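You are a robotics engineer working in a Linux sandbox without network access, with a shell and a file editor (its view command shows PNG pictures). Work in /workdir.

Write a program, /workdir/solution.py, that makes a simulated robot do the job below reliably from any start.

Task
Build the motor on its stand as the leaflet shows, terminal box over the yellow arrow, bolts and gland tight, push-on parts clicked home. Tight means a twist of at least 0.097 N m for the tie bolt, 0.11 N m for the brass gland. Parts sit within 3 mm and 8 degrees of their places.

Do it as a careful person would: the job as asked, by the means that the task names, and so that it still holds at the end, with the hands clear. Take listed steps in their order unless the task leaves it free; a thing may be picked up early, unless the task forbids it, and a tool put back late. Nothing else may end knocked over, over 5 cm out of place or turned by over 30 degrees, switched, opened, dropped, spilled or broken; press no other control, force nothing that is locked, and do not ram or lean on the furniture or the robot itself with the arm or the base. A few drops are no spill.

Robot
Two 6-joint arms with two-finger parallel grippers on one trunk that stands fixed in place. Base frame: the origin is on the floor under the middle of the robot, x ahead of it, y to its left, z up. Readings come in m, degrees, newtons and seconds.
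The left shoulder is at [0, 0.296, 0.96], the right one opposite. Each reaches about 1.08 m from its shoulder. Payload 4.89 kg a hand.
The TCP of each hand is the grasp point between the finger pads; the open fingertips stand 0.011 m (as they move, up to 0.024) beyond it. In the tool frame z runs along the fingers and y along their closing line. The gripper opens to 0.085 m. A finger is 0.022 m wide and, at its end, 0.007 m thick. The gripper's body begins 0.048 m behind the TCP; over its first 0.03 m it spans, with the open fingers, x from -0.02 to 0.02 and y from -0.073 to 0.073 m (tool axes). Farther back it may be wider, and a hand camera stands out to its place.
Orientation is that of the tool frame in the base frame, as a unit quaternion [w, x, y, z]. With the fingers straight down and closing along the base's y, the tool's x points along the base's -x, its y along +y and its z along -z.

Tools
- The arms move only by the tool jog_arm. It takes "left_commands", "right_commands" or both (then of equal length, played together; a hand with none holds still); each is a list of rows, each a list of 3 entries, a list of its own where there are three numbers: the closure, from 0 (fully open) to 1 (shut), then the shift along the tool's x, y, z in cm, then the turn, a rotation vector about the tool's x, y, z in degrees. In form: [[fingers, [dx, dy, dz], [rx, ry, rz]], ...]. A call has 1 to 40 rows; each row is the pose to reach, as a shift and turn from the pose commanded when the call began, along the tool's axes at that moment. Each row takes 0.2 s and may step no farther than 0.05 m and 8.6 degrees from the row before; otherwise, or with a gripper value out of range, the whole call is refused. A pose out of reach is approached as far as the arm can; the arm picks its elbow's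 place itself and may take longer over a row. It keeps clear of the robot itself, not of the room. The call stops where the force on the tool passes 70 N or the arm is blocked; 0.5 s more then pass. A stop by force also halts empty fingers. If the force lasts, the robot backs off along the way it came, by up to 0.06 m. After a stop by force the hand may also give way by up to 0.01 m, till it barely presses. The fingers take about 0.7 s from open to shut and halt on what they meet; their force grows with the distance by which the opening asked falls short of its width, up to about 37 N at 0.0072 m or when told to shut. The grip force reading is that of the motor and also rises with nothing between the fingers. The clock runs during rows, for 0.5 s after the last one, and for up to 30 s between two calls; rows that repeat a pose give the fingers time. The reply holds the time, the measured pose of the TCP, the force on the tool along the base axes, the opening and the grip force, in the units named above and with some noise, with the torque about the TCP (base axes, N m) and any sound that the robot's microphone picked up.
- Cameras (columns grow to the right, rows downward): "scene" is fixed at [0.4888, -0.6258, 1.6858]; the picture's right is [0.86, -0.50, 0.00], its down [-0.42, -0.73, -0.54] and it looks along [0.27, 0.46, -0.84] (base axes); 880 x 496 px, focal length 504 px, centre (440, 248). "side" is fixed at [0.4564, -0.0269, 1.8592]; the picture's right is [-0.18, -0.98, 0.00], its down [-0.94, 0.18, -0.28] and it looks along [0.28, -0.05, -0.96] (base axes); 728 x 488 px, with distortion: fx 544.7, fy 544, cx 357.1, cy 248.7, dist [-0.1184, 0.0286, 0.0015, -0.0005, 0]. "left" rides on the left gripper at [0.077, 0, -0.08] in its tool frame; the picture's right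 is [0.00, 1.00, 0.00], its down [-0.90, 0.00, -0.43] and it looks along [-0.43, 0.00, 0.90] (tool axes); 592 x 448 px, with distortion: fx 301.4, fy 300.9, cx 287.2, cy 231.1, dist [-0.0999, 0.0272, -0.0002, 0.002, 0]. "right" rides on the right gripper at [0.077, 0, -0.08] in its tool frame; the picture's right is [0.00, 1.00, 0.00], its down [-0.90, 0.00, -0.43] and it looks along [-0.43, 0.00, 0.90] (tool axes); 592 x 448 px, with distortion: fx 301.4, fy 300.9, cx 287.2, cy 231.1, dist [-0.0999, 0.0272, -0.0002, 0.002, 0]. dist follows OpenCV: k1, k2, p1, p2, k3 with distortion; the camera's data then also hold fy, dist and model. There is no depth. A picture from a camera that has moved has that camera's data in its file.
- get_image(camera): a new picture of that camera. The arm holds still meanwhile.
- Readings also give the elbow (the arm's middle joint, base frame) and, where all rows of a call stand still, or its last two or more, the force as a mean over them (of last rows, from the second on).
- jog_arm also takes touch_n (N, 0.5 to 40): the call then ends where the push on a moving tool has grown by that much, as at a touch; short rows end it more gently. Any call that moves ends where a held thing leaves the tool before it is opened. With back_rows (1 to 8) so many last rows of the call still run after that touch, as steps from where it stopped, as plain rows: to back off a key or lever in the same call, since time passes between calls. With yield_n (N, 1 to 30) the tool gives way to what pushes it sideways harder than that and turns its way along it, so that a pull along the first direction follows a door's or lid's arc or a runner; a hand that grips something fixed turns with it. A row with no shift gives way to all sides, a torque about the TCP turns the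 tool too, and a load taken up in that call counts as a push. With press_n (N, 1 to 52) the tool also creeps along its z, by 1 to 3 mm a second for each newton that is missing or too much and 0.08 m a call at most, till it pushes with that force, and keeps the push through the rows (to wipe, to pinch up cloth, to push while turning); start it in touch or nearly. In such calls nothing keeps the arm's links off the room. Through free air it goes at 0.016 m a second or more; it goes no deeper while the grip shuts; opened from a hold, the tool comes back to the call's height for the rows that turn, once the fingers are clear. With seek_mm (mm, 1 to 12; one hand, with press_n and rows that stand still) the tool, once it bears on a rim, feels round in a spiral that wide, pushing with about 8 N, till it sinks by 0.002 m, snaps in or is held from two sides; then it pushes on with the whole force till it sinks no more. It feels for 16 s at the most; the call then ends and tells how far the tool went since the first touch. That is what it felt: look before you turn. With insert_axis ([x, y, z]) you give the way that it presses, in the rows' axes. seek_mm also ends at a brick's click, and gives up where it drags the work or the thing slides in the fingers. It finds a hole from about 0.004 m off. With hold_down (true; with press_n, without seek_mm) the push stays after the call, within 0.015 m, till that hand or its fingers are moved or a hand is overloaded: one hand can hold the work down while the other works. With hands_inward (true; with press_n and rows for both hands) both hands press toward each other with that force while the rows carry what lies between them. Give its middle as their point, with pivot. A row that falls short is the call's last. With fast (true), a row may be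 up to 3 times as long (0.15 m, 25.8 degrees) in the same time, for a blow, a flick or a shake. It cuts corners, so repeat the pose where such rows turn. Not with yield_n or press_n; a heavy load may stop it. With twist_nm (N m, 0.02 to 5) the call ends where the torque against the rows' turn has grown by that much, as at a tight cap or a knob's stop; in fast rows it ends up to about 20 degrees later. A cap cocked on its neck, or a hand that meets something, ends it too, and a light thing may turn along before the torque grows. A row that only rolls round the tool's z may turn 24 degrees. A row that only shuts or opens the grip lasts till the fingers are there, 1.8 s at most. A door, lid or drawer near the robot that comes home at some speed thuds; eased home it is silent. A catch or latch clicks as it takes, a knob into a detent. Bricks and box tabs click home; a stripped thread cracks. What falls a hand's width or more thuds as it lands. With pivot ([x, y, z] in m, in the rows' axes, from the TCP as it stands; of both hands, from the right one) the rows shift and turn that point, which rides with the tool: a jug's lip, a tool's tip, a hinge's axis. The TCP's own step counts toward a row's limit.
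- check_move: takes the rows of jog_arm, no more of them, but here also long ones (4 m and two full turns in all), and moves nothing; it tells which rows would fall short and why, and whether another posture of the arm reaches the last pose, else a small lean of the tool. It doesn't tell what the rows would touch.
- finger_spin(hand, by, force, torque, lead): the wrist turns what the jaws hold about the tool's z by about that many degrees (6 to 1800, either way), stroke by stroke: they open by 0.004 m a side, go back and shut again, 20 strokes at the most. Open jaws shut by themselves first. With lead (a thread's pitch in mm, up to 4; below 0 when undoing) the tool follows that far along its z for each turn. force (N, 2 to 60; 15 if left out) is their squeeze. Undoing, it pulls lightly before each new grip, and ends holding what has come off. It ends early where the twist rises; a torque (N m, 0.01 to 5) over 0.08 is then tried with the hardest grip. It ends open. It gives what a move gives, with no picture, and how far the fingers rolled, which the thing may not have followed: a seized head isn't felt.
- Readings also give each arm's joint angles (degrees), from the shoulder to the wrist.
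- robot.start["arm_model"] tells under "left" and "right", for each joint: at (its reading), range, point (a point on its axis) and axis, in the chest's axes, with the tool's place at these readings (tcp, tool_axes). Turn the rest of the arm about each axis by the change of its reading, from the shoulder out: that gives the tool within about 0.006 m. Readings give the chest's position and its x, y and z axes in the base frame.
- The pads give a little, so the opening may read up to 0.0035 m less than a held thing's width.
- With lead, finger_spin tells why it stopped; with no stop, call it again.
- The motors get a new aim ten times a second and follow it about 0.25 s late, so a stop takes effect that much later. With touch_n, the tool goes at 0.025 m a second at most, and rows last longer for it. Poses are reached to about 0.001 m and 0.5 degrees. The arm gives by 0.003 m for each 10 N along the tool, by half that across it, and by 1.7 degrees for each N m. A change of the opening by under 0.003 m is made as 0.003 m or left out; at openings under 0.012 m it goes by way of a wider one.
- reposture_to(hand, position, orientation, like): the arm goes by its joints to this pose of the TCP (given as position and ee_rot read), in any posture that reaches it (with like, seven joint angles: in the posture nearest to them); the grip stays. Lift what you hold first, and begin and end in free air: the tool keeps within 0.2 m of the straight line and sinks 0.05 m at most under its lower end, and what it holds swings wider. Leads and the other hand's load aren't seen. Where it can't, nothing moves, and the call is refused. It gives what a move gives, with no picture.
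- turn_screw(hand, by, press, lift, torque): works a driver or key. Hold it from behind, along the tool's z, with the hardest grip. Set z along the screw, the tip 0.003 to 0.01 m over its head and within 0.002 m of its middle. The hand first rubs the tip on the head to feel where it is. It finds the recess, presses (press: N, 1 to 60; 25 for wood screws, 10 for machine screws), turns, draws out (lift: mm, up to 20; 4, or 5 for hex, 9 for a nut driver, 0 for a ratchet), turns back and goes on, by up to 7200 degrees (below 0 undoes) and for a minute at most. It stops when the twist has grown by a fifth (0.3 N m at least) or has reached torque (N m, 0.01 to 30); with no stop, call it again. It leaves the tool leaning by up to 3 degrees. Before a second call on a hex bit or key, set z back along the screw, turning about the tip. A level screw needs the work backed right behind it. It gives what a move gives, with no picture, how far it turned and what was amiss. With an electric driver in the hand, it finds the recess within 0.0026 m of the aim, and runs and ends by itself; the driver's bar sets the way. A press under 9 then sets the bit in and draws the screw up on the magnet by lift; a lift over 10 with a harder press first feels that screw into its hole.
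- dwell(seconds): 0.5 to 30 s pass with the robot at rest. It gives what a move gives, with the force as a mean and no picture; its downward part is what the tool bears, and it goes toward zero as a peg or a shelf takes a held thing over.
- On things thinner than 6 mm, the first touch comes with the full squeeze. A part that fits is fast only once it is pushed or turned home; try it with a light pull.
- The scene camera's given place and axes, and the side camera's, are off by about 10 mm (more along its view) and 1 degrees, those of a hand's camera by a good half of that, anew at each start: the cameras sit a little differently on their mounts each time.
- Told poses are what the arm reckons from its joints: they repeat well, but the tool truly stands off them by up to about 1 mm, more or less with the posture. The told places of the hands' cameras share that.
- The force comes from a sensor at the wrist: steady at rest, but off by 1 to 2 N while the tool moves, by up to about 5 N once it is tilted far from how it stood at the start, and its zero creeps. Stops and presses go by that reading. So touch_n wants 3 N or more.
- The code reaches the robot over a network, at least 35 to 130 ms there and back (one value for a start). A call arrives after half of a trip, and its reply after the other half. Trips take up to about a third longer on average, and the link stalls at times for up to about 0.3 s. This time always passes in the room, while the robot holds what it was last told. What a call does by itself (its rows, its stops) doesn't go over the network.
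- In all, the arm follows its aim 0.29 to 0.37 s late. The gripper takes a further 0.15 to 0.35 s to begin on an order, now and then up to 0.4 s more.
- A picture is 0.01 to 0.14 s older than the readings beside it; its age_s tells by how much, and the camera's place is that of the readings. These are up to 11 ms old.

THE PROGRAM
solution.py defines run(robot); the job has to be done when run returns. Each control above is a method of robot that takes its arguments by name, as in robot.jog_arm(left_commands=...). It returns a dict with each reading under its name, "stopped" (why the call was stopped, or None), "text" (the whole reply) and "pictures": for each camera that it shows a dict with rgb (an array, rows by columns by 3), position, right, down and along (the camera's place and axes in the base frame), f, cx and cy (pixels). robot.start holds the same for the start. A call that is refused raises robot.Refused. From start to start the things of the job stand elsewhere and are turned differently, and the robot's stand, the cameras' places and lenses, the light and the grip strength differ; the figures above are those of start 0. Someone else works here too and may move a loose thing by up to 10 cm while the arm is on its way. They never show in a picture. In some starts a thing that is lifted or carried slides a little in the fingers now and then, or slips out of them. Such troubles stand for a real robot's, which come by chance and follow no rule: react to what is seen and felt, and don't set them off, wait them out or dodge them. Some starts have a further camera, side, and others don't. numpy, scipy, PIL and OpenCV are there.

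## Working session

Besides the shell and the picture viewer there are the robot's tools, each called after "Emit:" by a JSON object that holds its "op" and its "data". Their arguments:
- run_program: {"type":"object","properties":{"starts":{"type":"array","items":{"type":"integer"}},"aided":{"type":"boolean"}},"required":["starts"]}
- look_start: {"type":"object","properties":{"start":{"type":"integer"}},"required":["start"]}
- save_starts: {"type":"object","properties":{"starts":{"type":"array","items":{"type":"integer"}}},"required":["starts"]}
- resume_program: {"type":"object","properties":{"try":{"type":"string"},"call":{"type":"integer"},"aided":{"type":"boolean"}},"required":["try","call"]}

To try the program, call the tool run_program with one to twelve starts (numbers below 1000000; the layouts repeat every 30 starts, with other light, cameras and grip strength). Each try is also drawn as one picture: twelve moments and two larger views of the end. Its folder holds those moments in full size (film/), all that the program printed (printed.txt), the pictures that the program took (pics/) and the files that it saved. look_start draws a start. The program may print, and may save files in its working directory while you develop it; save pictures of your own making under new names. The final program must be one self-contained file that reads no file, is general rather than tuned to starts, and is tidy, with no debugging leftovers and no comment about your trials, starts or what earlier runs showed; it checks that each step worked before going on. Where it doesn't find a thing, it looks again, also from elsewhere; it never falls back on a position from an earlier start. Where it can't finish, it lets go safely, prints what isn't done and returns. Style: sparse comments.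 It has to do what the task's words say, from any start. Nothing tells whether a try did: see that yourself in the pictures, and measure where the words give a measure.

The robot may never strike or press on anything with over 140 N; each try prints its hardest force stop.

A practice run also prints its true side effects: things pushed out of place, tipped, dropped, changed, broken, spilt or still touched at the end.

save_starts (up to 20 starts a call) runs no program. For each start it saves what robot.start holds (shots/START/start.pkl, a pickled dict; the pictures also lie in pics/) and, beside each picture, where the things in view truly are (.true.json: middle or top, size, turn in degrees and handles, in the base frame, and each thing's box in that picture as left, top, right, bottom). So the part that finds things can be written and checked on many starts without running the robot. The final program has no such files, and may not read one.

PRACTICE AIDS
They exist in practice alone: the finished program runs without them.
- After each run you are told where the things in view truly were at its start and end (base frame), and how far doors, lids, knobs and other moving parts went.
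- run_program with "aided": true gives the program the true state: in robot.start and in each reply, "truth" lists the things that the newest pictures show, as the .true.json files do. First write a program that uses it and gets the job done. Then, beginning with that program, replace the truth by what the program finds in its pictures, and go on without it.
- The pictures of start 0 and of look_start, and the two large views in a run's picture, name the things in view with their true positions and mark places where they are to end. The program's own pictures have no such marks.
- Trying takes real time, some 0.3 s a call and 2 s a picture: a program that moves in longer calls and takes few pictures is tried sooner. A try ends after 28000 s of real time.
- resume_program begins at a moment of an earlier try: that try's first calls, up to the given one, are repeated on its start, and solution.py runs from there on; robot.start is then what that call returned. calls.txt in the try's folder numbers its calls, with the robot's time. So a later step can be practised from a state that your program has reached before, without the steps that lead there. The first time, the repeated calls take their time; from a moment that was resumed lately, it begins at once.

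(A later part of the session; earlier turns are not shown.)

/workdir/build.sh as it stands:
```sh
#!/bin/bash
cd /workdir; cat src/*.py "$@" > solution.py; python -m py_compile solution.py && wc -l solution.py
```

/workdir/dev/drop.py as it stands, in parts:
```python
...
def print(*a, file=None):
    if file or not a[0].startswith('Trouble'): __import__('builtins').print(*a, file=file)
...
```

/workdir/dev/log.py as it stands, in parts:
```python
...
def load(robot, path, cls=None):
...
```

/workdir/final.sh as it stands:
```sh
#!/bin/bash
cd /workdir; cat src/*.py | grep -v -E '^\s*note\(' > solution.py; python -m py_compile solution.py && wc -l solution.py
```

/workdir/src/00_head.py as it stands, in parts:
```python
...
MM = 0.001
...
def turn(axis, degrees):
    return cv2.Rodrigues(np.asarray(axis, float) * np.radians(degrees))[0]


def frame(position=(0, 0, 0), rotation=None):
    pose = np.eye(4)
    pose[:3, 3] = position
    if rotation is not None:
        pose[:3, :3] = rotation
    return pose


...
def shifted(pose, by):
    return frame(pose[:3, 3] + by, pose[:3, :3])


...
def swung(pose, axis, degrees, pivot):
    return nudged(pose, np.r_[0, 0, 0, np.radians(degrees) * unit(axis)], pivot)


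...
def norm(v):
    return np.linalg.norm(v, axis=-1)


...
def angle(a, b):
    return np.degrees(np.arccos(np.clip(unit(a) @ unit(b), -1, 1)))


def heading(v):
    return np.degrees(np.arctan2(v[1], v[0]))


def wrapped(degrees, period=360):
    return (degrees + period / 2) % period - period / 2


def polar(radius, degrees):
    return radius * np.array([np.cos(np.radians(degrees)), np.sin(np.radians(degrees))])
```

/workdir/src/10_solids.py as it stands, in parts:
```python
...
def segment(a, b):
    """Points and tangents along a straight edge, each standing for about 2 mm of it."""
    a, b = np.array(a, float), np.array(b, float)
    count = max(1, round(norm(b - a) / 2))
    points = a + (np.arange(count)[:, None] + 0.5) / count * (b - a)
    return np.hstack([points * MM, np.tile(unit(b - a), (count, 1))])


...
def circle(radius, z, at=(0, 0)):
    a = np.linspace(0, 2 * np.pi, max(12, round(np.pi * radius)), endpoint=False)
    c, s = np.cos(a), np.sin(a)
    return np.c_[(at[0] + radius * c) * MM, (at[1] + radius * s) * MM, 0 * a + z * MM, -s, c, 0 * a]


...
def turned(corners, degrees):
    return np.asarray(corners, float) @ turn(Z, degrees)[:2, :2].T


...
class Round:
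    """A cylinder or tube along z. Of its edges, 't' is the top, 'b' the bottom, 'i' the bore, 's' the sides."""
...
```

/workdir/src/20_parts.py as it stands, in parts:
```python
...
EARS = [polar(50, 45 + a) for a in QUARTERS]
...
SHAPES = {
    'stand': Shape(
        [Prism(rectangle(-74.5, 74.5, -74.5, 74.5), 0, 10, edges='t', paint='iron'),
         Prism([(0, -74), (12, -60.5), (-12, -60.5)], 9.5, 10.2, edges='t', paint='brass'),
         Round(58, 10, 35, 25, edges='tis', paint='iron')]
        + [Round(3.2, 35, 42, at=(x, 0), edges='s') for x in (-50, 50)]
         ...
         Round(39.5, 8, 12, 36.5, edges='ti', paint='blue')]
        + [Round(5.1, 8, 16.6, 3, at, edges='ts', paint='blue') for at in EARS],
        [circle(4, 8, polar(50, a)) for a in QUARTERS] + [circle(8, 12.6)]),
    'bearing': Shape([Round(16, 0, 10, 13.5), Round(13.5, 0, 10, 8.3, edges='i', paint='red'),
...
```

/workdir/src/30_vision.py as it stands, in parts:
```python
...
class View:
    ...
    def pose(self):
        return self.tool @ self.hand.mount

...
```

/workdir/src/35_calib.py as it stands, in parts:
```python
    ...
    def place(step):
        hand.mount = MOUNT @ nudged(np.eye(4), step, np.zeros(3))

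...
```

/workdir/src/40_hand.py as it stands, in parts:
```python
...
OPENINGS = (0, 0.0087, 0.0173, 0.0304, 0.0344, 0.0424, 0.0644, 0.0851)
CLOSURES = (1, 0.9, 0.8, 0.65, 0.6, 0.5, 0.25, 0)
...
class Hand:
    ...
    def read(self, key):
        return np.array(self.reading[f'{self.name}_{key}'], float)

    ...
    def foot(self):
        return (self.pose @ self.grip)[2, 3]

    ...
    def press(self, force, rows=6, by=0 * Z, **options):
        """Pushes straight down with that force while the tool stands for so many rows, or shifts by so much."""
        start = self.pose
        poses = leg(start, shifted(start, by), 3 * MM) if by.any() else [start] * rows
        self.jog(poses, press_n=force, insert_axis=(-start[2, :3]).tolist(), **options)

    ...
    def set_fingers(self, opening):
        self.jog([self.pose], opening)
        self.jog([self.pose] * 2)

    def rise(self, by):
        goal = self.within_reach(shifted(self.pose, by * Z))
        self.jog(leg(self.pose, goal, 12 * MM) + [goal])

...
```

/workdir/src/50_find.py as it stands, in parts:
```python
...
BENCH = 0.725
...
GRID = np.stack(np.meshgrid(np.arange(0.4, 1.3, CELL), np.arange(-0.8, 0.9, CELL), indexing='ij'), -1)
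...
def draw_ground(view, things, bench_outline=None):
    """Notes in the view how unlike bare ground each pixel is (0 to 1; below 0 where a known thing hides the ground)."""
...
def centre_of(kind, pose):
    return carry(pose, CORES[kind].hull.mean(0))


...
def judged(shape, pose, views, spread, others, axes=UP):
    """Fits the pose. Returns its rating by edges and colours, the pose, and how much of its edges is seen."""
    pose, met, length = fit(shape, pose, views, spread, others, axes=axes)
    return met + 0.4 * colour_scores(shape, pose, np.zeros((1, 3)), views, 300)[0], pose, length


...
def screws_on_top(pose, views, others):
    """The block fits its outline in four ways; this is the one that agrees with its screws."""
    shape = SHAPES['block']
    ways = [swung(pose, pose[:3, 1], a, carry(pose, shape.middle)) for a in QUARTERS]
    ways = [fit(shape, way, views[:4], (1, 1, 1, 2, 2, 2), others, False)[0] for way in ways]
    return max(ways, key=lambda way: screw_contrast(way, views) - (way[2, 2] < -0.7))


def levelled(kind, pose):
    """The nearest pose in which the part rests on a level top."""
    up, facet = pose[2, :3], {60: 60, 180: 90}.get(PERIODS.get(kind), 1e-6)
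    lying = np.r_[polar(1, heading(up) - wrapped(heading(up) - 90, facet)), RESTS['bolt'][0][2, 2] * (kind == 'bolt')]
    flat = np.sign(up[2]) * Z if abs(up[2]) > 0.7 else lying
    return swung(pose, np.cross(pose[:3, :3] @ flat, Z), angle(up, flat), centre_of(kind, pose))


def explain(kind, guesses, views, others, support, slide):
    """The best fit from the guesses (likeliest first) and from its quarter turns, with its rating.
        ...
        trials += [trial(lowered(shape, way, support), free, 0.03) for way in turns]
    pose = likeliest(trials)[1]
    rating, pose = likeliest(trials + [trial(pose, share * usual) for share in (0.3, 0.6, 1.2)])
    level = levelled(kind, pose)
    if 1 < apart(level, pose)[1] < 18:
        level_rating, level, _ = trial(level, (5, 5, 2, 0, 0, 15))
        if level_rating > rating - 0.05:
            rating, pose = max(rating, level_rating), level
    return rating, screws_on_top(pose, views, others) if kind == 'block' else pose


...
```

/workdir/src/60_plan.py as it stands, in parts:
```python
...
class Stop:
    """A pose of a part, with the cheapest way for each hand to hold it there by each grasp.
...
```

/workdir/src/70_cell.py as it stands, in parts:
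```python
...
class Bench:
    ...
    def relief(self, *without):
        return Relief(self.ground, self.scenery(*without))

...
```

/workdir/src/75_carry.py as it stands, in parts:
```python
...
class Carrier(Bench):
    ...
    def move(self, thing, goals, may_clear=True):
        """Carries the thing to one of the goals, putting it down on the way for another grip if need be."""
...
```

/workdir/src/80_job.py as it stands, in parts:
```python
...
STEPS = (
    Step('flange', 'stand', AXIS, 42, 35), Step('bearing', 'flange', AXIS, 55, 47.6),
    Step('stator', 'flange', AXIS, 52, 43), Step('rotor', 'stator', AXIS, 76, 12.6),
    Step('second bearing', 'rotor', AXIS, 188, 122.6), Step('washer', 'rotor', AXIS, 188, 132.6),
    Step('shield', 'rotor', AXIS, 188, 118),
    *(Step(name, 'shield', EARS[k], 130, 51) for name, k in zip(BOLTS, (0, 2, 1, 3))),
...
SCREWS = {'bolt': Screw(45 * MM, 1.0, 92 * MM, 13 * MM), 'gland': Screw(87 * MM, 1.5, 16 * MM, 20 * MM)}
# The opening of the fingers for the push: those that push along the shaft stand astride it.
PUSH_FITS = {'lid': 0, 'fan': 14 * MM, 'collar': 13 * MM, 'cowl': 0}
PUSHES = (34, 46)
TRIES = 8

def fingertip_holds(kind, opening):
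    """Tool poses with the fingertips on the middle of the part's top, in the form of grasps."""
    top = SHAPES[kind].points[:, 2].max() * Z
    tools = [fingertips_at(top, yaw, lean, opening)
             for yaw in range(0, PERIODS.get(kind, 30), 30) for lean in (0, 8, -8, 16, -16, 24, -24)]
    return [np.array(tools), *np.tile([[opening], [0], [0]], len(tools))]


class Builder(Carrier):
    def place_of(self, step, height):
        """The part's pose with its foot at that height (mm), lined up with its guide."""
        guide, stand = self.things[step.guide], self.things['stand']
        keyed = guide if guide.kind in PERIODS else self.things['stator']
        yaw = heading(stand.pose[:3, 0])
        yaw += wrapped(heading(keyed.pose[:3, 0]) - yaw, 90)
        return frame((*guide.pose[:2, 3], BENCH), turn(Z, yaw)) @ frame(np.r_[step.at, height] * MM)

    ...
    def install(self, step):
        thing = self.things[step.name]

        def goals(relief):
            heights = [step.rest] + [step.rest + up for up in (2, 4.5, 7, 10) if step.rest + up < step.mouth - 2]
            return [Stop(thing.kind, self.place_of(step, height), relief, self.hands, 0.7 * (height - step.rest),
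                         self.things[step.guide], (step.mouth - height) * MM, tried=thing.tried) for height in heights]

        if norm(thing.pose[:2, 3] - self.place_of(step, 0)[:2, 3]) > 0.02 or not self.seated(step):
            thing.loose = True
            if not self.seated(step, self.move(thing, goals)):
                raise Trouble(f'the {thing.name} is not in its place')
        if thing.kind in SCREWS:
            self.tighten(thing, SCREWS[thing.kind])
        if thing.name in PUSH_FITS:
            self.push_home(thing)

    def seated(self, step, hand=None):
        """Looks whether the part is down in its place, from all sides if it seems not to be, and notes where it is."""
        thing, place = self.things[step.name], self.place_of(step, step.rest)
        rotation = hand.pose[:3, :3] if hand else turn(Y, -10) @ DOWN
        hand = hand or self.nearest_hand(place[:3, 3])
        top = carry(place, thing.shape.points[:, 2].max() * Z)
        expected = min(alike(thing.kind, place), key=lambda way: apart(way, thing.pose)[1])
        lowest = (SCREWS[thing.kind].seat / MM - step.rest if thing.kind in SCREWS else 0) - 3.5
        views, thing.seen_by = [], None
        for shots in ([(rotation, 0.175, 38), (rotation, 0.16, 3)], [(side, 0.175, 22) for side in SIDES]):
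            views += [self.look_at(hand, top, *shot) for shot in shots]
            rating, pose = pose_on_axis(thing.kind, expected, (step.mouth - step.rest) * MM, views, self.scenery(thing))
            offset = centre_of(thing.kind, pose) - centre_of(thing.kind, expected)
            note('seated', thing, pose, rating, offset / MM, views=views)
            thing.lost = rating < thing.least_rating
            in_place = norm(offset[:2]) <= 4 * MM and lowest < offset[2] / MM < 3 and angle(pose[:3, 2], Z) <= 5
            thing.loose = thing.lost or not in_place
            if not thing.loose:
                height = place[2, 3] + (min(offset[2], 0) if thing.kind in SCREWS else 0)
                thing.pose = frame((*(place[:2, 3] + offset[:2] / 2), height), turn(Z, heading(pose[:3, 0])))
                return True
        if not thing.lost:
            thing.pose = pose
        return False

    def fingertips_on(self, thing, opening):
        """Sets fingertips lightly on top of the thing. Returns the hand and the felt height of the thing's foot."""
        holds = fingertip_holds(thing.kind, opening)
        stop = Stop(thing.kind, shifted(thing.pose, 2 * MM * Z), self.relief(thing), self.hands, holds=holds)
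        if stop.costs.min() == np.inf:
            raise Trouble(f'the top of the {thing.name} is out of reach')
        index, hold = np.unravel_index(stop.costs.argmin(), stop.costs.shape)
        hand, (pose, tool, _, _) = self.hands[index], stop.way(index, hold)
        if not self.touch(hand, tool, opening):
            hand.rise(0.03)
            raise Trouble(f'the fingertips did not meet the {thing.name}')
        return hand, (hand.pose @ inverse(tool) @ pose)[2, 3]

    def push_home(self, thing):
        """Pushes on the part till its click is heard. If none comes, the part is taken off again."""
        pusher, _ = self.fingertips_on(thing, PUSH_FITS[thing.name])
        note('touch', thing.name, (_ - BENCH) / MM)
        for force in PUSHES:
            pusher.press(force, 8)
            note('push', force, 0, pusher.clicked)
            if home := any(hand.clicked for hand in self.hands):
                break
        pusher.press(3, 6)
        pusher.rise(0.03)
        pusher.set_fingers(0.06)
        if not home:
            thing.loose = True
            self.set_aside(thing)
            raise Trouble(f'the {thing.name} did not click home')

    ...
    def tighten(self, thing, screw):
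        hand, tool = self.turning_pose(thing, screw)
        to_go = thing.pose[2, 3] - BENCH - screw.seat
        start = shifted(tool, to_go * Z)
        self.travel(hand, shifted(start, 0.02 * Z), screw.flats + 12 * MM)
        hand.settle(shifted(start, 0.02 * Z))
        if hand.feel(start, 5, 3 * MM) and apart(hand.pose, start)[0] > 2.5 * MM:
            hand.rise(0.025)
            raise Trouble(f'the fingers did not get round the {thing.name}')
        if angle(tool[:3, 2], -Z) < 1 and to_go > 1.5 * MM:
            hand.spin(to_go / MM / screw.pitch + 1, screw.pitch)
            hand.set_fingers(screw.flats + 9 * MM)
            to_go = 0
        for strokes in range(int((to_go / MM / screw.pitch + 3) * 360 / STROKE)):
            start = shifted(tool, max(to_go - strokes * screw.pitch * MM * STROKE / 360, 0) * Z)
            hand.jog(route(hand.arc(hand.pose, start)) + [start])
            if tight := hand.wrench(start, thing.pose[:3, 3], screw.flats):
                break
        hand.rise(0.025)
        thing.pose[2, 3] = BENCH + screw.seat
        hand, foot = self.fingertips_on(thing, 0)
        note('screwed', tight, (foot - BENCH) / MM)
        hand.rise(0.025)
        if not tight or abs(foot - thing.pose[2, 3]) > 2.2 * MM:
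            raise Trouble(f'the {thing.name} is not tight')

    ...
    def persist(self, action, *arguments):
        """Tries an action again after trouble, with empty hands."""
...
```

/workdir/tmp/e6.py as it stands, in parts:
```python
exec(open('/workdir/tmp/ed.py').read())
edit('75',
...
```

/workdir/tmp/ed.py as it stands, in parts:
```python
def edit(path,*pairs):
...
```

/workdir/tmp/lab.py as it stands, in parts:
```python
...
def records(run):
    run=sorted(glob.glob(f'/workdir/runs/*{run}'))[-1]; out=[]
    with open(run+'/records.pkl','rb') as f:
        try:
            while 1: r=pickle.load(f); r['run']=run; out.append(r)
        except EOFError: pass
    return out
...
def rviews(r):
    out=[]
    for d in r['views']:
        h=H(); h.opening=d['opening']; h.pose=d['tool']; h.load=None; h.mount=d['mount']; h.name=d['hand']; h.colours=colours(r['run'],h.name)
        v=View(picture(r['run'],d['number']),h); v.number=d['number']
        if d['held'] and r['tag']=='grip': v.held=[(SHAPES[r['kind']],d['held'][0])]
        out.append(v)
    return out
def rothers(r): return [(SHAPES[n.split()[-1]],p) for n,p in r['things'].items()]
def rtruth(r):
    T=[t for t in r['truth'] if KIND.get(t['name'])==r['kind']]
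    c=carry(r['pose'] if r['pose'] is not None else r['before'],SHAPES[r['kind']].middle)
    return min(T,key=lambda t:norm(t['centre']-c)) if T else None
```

```bash
cd /workdir && cat > tmp/e7.py <<'EOF'
exec(open('/workdir/tmp/ed.py').read())
edit('20',("""        + [Round(5.1, 8, 16.6, 3, at, edges='ts', paint='blue') for at in EARS],
        [circle(4, 8, polar(50, a)) for a in QUARTERS] + [circle(8, 12.6)]),""",
"""        + [Round(5.1, 8, 16.6, 3, at, edges='tis', paint='blue') for at in EARS],
        [circle(4, 8, polar(50, a)) for a in QUARTERS] + [circle(8, 12.6)]
        + [segment(*(np.r_[end, 12] for end in turned([(39.5, y), (45.5, y)], 45 + a)))
           for a in QUARTERS for y in (-2, 2)]),"""))
edit('50',("""def levelled(kind, pose):""",
'''def bosses_lined_up(pose, views, others):
    """The flange looks nearly the same at any turn; this is the one that agrees best with its bosses and holes."""
    ways = [pose @ frame(rotation=turn(Z, a)) for a in range(0, 90, 9)]
    return max((judged(SHAPES['flange'], way, views[:4], (1, 1, 0, 0, 0, 5), others) for way in ways), key=first)[1]


def levelled(kind, pose):'''),
("""    return rating, screws_on_top(pose, views, others) if kind == 'block' else pose
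""","""    by_details = {'block': screws_on_top, 'flange': bosses_lined_up}.get(kind)
    return rating, by_details(pose, views, others) if by_details else pose
"""))
edit('80',("""# The opening of the fingers for the push: those that push along the shaft stand astride it.
PUSH_FITS = {'lid': 0, 'fan': 14 * MM, 'collar': 13 * MM, 'cowl': 0}
PUSHES = (34, 46)
""","""PUSH_FITS = ('lid', 'fan', 'collar', 'cowl')
PUSHES, LIGHT_PUSH = (34, 46), 14
# The opening (mm) at which fingertips stand on a part with a hole in its top, astride the shaft.
ASTRIDE = {'flange': 33, 'stator': 76, 'bearing': 14, 'washer': 14, 'shield': 14, 'seal': 13, 'fan': 14, 'collar': 13}
"""),
("""        if norm(thing.pose[:2, 3] - self.place_of(step, 0)[:2, 3]) > 0.02 or not self.seated(step):
            thing.loose = True
            if not self.seated(step, self.move(thing, goals)):
""","""        if norm(thing.pose[:2, 3] - self.place_of(step, 0)[:2, 3]) > 0.02 or not self.seat(step):
            thing.loose = True
            if not self.seat(step, self.move(thing, goals)):
"""),
("""    def seated(self, step, hand=None):
""",'''    def seat(self, step, hand=None):
        """Returns whether the part is down in its place. One that has stuck just short of it gets a light push."""
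        if self.seated(step, hand):
            return True
        thing = self.things[step.name]
        offset = centre_of(thing.kind, thing.pose) - centre_of(thing.kind, self.place_of(step, step.rest))
        if thing.lost or norm(offset[:2]) > 4 * MM or not 0 < offset[2] < 10 * MM or angle(thing.pose[:3, 2], Z) > 15:
            return False
        hand, _ = self.fingertips_on(thing)
        hand.press(LIGHT_PUSH, 10)
        hand.rise(0.03)
        hand.set_fingers(0.06)
        return self.seated(step, hand)

    def seated(self, step, hand=None):
'''),
('''    def fingertips_on(self, thing, opening):
        """Sets fingertips lightly on top of the thing. Returns the hand and the felt height of the thing's foot."""
        holds = fingertip_holds(thing.kind, opening)
''','''    def fingertips_on(self, thing):
        """Sets fingertips lightly on top of the thing. Returns the hand and the felt height of the thing's foot."""
        opening = ASTRIDE.get(thing.kind, 0) * MM
        holds = fingertip_holds(thing.kind, opening)
'''),
("self.fingertips_on(thing, PUSH_FITS[thing.name])","self.fingertips_on(thing)"),
("self.fingertips_on(thing, 0)","self.fingertips_on(thing)"))
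EOF
python tmp/e7.py && ./build.sh dev/log.py && cat tmp/ed.py; ls dev; ls runs/036_start1033/state*; grep -n "RESUME" -r dev | head
```

```text
2151 solution.py
def edit(path,*pairs):
    p='/workdir/src/'+path if not path.startswith('dev') else '/workdir/'+path
    import glob; p=glob.glob(p+'*')[0]; s=open(p).read()
    for pair in pairs:
        if len(pair)==2:
            assert s.count(pair[0])==1,(s.count(pair[0]),pair[0]); s=s.replace(*pair)
        else:
            assert s.count(pair[0])==1,(s.count(pair[0]),pair[0]); i=s.index(pair[0]); j=s.index(pair[1],i+1) if pair[1] else len(s); s=s[:i]+pair[2]+s[j:]
    open(p,'w').write(s)
base.py
drag.py
drop.py
e1.py
e2.py
e3.py
kin.py
log.py
seal.py
short.py
strip.py
survey.py
runs/036_start1033/state108.pkl
runs/036_start1033/state56.pkl
runs/036_start1033/state80.pkl
dev/log.py:87:RESUME = None
dev/log.py:92:    if RESUME:
dev/log.py:93:        path, done = RESUME
```

```bash
cd /workdir && cat > dev/stuck.py <<'EOF'


def run(robot):
    global BUILDER
    cv2.setNumThreads(1)
    spy, b = load(robot, '/workdir/runs/036_start1033/state56.pkl', Builder)
    BUILDER = b
    for h in b.hands: h.reading = robot.start
    b.hands[0].closure = float(np.interp(b.hands[0].opening, OPENINGS, CLOSURES))
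    b.things['bearing'].pose = b.place_of(STEPS[1], 52)
    b.persist(b.install, STEPS[1])
    print('bearing done')
    # the light push on other parts
    for k in (2, 3, 4, 5, 6):
        b.persist(b.install, STEPS[k])
    print('done')
EOF
python - <<'EOF'
s=open('/workdir/dev/stuck.py').read()
s=s[:s.index("    # the light push")]
open('/workdir/dev/stuck.py','w').write(s)
EOF
./build.sh dev/log.py dev/stuck.py
```

```text
2163 solution.py
```

Emit:
{"op": "resume_program", "data": {"try": "035_start1033", "call": 84, "aided": true}}

```text
start 1033: the program ran to its end; ended at 280 s after 40 calls; force stops 0; side effects: none; picture: runs/037_start1033/film.png
truly, at the start (base frame, m): motor flange middle [0.701, 0.248, 0.735], turned 109.0 degrees; stator frame middle [0.926, 0.235, 0.765], turned 120.0 degrees; rear shield middle [0.693, 0.462, 0.738], turned 76.0 degrees; small rotor middle [0.702, -0.278, 0.757], turned -93.0 degrees; sealed bearing middle [0.658, -0.057, 0.752], turned -91.0 degrees; sealed bearing middle [0.657, -0.117, 0.752], turned -91.0 degrees; preload washer middle [0.656, -0.177, 0.749], turned -91.0 degrees; shaft seal middle [0.656, -0.232, 0.751], turned -91.0 degrees; motor capacitor middle [0.766, -0.228, 0.763], turned -66.0 degrees; terminal block middle [0.917, -0.063, 0.742], turned -155.0 degrees; tie bolt middle [0.842, -0.14, 0.784], turned -91.0 degrees; tie bolt middle [0.841, -0.188, 0.784], turned -91.0 degrees; tie bolt middle [0.841, -0.236, 0.784], turned -91.0 degrees; tie bolt middle [0.84, -0.284, 0.784], turned -91.0 degrees; brass gland middle [0.723, -0.124, 0.745], turned 30.0 degrees; terminal box lid middle [1.08, -0.241, 0.736], turned -64.0 degrees
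truly, at the end (base frame, m): motor flange middle [0.82, 0.099, 0.77], turned 90.0 degrees; stator frame middle [0.926, 0.235, 0.765], turned 120.0 degrees; rear shield middle [0.693, 0.462, 0.738], turned 76.0 degrees; small rotor middle [0.704, -0.253, 0.757], turned -93.0 degrees; sealed bearing middle [0.82, 0.099, 0.778], turned -75.0 degrees; sealed bearing middle [0.657, -0.117, 0.752], turned -91.0 degrees; preload washer middle [0.656, -0.177, 0.749], turned -91.0 degrees; shaft seal middle [0.656, -0.232, 0.751], turned -91.0 degrees; motor capacitor middle [0.766, -0.228, 0.763], turned -66.0 degrees; terminal block middle [0.917, -0.063, 0.742], turned -155.0 degrees; tie bolt middle [0.842, -0.14, 0.784], turned -91.0 degrees; tie bolt middle [0.841, -0.188, 0.784], turned -91.0 degrees; tie bolt middle [0.841, -0.236, 0.784], turned -91.0 degrees; tie bolt middle [0.84, -0.284, 0.784], turned -91.0 degrees; brass gland middle [0.723, -0.124, 0.745], turned 30.0 degrees; terminal box lid middle [1.08, -0.241, 0.736], turned -64.0 degrees
Trouble: there is no way to move the bearing.
bearing done
```

```bash
cd /workdir && cut -c1-260 runs/037_start1033/log.txt
```

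```text
57 200s jog_arm l 6  p [774.5 108.2 829.1] F [0.1 0.4 0.9] o 47.7 g 0  
58 image left 1
59 202s jog_arm l 6  p [869.7 108.4 866. ] F [0.  0.2 0.2] o 47.7 g 0  
60 image left 2
   # axis 1.02 1.13 1.12 1.12
   # seated bearing 1.13 [-0.1  0.2  2.5] pics 1,2 est-true [ 0.1 -0.1 -1.9] tilt 14.4/14 yaw -90.5/-76.0 true [820. 100. 782.] [46. 67.]
61 207s jog_arm l 19  p [812.5  90.8 860.7] F [ 0.1 -0.4  0.6] o 47.7 g 0  
62 208s jog_arm l 2  p [811.   89.5 859.9] F [0.4 0.2 0.3] o 47.7 g 0  
63 image left 3
64 213s jog_arm l 19  p [825.3 108.9 860. ] F [-0.5 -0.2 -0.2] o 47.7 g 0  
65 214s jog_arm l 2  p [826.  107.9 860.1] F [-0.2  0.   0.1] o 47.7 g 0  
66 image left 4
67 218s jog_arm l 19  p [797.4  99.8 857.3] F [0.7 0.1 0.2] o 47.7 g 0  
68 220s jog_arm l 2  p [796.7 100.5 857.4] F [0.  0.  0.4] o 47.7 g 0  
69 image left 5
   # axis 1.06 1.08 1.08 1.08
   # seated bearing 1.08 [-0.1  0.1  2.7] pics 3,4,5 est-true [ 0.1 -0.1 -1.7] tilt 15.3/14 yaw -90.7/-76.0 true [820. 100. 782.] [46. 67.]
   # plan bearing left inf lean 15 width 32 8.0 8.0 direct [820.2  99.7 772.6]
   # TROUBLE there is no way to move the bearing 
70 229s jog_arm l 19  p [775.7 108.8 829.3] F [0.1 0.  0.5] o 47.7 g 0  
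71 230s jog_arm l 2  p [774.9 107.9 828.6] F [0.1 0.1 0.5] o 47.7 g 0  
72 image left 6
73 232s jog_arm l 6  p [868.4 107.7 866.9] F [-0.6 -0.3  0.1] o 47.7 g 0  
74 image left 7
   # axis 1.06 1.13 1.13 1.13
   # seated bearing 1.13 [-0.2  0.2  2.7] pics 6,7 est-true [ 0.1 -0.1 -1.7] tilt 14.1/14 yaw -91.4/-76.0 true [820. 100. 782.] [46. 67.]
75 238s jog_arm l 21  p [812.   90.7 860.1] F [0.2 0.4 1.1] o 47.7 g 0  
76 image left 8
77 242s jog_arm l 19  p [825.3 108.  859.6] F [-0.3  0.2 -0.3] o 47.7 g 0  
78 244s jog_arm l 2  p [825.9 108.6 860.9] F [-0.1 -0.3 -0.1] o 47.7 g 0  
79 image left 9
80 248s jog_arm l 19  p [797.2  99.7 857.1] F [0.8 0.  0.1] o 47.7 g 0  
81 249s jog_arm l 2  p [796.6 100.5 857.2] F [-0.3  0.4  0.3] o 47.7 g 0  
82 image left 10
   # axis 1.07 1.09 1.09 1.08
   # seated bearing 1.09 [-0.1  0.2  2.8] pics 8,9,10 est-true [ 0.1 -0.1 -1.6] tilt 14.7/14 yaw -90.6/-76.0 true [820. 100. 782.] [46. 67.]
83 254s jog_arm l 19  p [811.8 101.5 833.4] F [0.  0.2 0.4] o 13.5 g 0  
84 256s jog_arm l 4  p [812.2 101.8 830.2] F [0.4 0.3 0. ] o 13.5 g 0  
85 258s jog_arm l 9  p [812.2 101.8 830.6] F [ 0.2  0.1 -0.7] o 13.5 g 0  
86 261s jog_arm l 9  p [813.2 101.3 830.7] F [ 0.   0.3 -0.6] o 13.5 g 0  
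87 264s jog_arm l 9  p [812.6 101.5 830.5] F [-0.3  0.6  0.1] o 13.5 g 0  
88 268s jog_arm l 21 {'touch_n': 5} p [812.8 101.8 806.8] F [-0.3  0.1  1.9] o 13.5 g 0 row 19 (left hand): touch 
89 271s jog_arm l 10 {'press_n': 14, 'insert_axis': [-0.02, -0.01, 1.0]} p [812.6 101.7 806.6] F [-3.9  1.6 13.8] o 13.5 g 0  
90 273s jog_arm l 6  p [812.9 101.7 830.5] F [-0.2  0.2 -0.4] o 13.5 g 0  
91 274s jog_arm l 1  p [812.9 101.7 830.4] F [ 0.   0.1 -0.5] o 59.7 g 0  
92 276s jog_arm l 2  p [812.9 101.7 830.4] F [-0.2  0.1 -0.3] o 59.7 g 0  
93 278s jog_arm l 5  p [787.5 115.8 836.8] F [ 0.   0.4 -0.4] o 59.7 g 0  
94 image left 11
95 280s jog_arm l 6  p [884.4  93.  855.7] F [ 0.  -0.2  0. ] o 59.7 g 0  
96 image left 12
   # axis 1.29 1.15 1.15 0.96
   # seated bearing 1.29 [ 0.1  0.2 -0.9] pics 11,12 est-true [ 0.3  0.9 -1.3] tilt 0.3/0 yaw -90.3/-75.0 true [820.  99. 778.] [48. 58.]
```

```bash
cd /workdir && python - <<'EOF'
exec(open('/workdir/tmp/ed.py').read())
edit('80',("angle(thing.pose[:3, 2], Z) > 15","angle(thing.pose[:3, 2], Z) > 25"))
EOF
cat > tmp/y3.py <<'EOF'
exec(open('/workdir/tmp/lab.py').read())
_n=note
exec(open('/workdir/dev/log.py').read().split('SPY = BUILDER')[0])
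for run in ('034_start1020','034_start1024'):
    fs=sorted(glob.glob(f'/workdir/runs/{run}/state*.pkl'),key=lambda f:int(f.split('state')[-1][:-4]))
    out=[]
    for f,step in zip(fs,STEPS):
        _,b=load(None,f,Builder); t=b.things[step.name]
        c=[]
        for tilt in (0,14):
            p=shifted(t.pose,4*MM*Z); p=swung(p,X,tilt,centre_of(t.kind,p))
            s=Stop(t.kind,shifted(p,2*MM*Z),b.relief(t),b.hands,holds=fingertip_holds(t.kind,ASTRIDE.get(t.kind,0)*MM)); c.append(round(s.costs.min(),1))
        out.append(f'{step.name} {c[0]}/{c[1]}')
    print(run,'; '.join(out))
for r in records('036_start1038'):
    if r['kind']=='flange' and r['tag']=='confirm':
        V=rviews(r); O=rothers(r); t=rtruth(r)
        for v in V: draw_ground(v,O)
        t0=time.time(); ra,p=explain('flange',[r['before']],V,O,np.full(GRID.shape[:2],BENCH),5)
        print(round(ra,2),round(wrapped(heading(p[:3,0])-t['yaw'],90),1),round(time.time()-t0,1))
EOF
python tmp/y3.py
```

```text
034_start1020 flange 0.1/0.3; bearing 0.1/0.3; stator 0.2/0.5; rotor 0.8/1.4; second bearing 7.8/inf; washer 7.7/inf; shield 8.1/8.4; first bolt 0.7/1.5; second bolt 0.1/0.3; third bolt 0.8/1.9; fourth bolt 0.1/0.4; capacitor 0.4/3.4; block 0.0/0.2; gland 0.0/0.2; lid 0.0/0.2; seal 4.8/inf; fan 4.4/4.7; collar 0.3/0.6; cowl 0.8/1.2
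034_start1024 flange 0.1/0.3; bearing 0.1/0.3; stator 0.2/0.5; rotor 0.8/1.4; second bearing 7.9/inf; washer 7.8/inf; shield 8.0/inf; first bolt 0.7/1.5; second bolt 0.1/0.3; third bolt 0.8/1.9; fourth bolt 0.1/0.4; capacitor 0.4/3.4; block 0.0/0.2; gland 0.0/0.2; lid 0.0/0.2; seal 4.8/inf; fan 4.4/4.7; collar 0.3/0.6; cowl 0.9/1.2
1.11 0.3 0.8
1.06 0.3 0.8
1.13 -0.4 0.8
```

```bash
cd /workdir && python - <<'EOF'
exec(open('/workdir/tmp/ed.py').read())
edit('80',("""        thing = self.things[step.name]
        offset = centre_of(thing.kind, thing.pose) - centre_of(thing.kind, self.place_of(step, step.rest))
""","""        thing, place = self.things[step.name], self.place_of(step, step.rest)
        offset = centre_of(thing.kind, thing.pose) - centre_of(thing.kind, place)
"""),("""            return False
        hand, _ = self.fingertips_on(thing)
""","""            return False
        thing.pose = shifted(place, offset[2] * Z)
        hand, _ = self.fingertips_on(thing)
"""))
EOF
./build.sh dev/log.py dev/stuck.py; grep -n "def seat(" -A16 src/80_job.py
```

```text
2164 solution.py
78:    def seat(self, step, hand=None):
79-        """Returns whether the part is down in its place. One that has stuck just short of it gets a light push."""
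80-        if self.seated(step, hand):
81-            return True
82-        thing, place = self.things[step.name], self.place_of(step, step.rest)
83-        offset = centre_of(thing.kind, thing.pose) - centre_of(thing.kind, place)
84-        if thing.lost or norm(offset[:2]) > 4 * MM or not 0 < offset[2] < 10 * MM or angle(thing.pose[:3, 2], Z) > 25:
85-            return False
86-        thing.pose = shifted(place, offset[2] * Z)
87-        hand, _ = self.fingertips_on(thing)
88-        hand.press(LIGHT_PUSH, 10)
89-        hand.rise(0.03)
90-        hand.set_fingers(0.06)
91-        return self.seated(step, hand)
92-
93-    def seated(self, step, hand=None):
94-        """Looks whether the part is down in its place, from all sides if it seems not to be, and notes where it is."""
```

Emit:
{"op": "resume_program", "data": {"try": "035_start1033", "call": 84, "aided": true}}

```text
start 1033: the program ran to its end; ended at 252 s after 27 calls; force stops 0; side effects: none; picture: runs/038_start1033/film.png
truly, at the start (base frame, m): motor flange middle [0.701, 0.248, 0.735], turned 109.0 degrees; stator frame middle [0.926, 0.235, 0.765], turned 120.0 degrees; rear shield middle [0.693, 0.462, 0.738], turned 76.0 degrees; small rotor middle [0.702, -0.278, 0.757], turned -93.0 degrees; sealed bearing middle [0.658, -0.057, 0.752], turned -91.0 degrees; sealed bearing middle [0.657, -0.117, 0.752], turned -91.0 degrees; preload washer middle [0.656, -0.177, 0.749], turned -91.0 degrees; shaft seal middle [0.656, -0.232, 0.751], turned -91.0 degrees; motor capacitor middle [0.766, -0.228, 0.763], turned -66.0 degrees; terminal block middle [0.917, -0.063, 0.742], turned -155.0 degrees; tie bolt middle [0.842, -0.14, 0.784], turned -91.0 degrees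; tie bolt middle [0.841, -0.188, 0.784], turned -91.0 degrees; tie bolt middle [0.841, -0.236, 0.784], turned -91.0 degrees; tie bolt middle [0.84, -0.284, 0.784], turned -91.0 degrees; brass gland middle [0.723, -0.124, 0.745], turned 30.0 degrees; terminal box lid middle [1.08, -0.241, 0.736], turned -64.0 degrees
truly, at the end (base frame, m): motor flange middle [0.82, 0.1, 0.77], turned 90.0 degrees; stator frame middle [0.926, 0.235, 0.765], turned 120.0 degrees; rear shield middle [0.693, 0.462, 0.738], turned 76.0 degrees; small rotor middle [0.704, -0.253, 0.757], turned -93.0 degrees; sealed bearing middle [0.82, 0.1, 0.778], turned -75.0 degrees; sealed bearing middle [0.657, -0.117, 0.752], turned -91.0 degrees; preload washer middle [0.656, -0.177, 0.749], turned -91.0 degrees; shaft seal middle [0.656, -0.232, 0.751], turned -91.0 degrees; motor capacitor middle [0.766, -0.228, 0.763], turned -66.0 degrees; terminal block middle [0.917, -0.063, 0.742], turned -155.0 degrees; tie bolt middle [0.842, -0.14, 0.784], turned -91.0 degrees; tie bolt middle [0.841, -0.188, 0.784], turned -91.0 degrees; tie bolt middle [0.841, -0.236, 0.784], turned -91.0 degrees; tie bolt middle [0.84, -0.284, 0.784], turned -91.0 degrees; brass gland middle [0.723, -0.124, 0.745], turned 30.0 degrees; terminal box lid middle [1.08, -0.241, 0.736], turned -64.0 degrees
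bearing done
```

```bash
cd /workdir && ./final.sh && python tmp/lint.py; ./build.sh dev/log.py
```

```text
2029 solution.py
unused eye in contours
2152 solution.py
```

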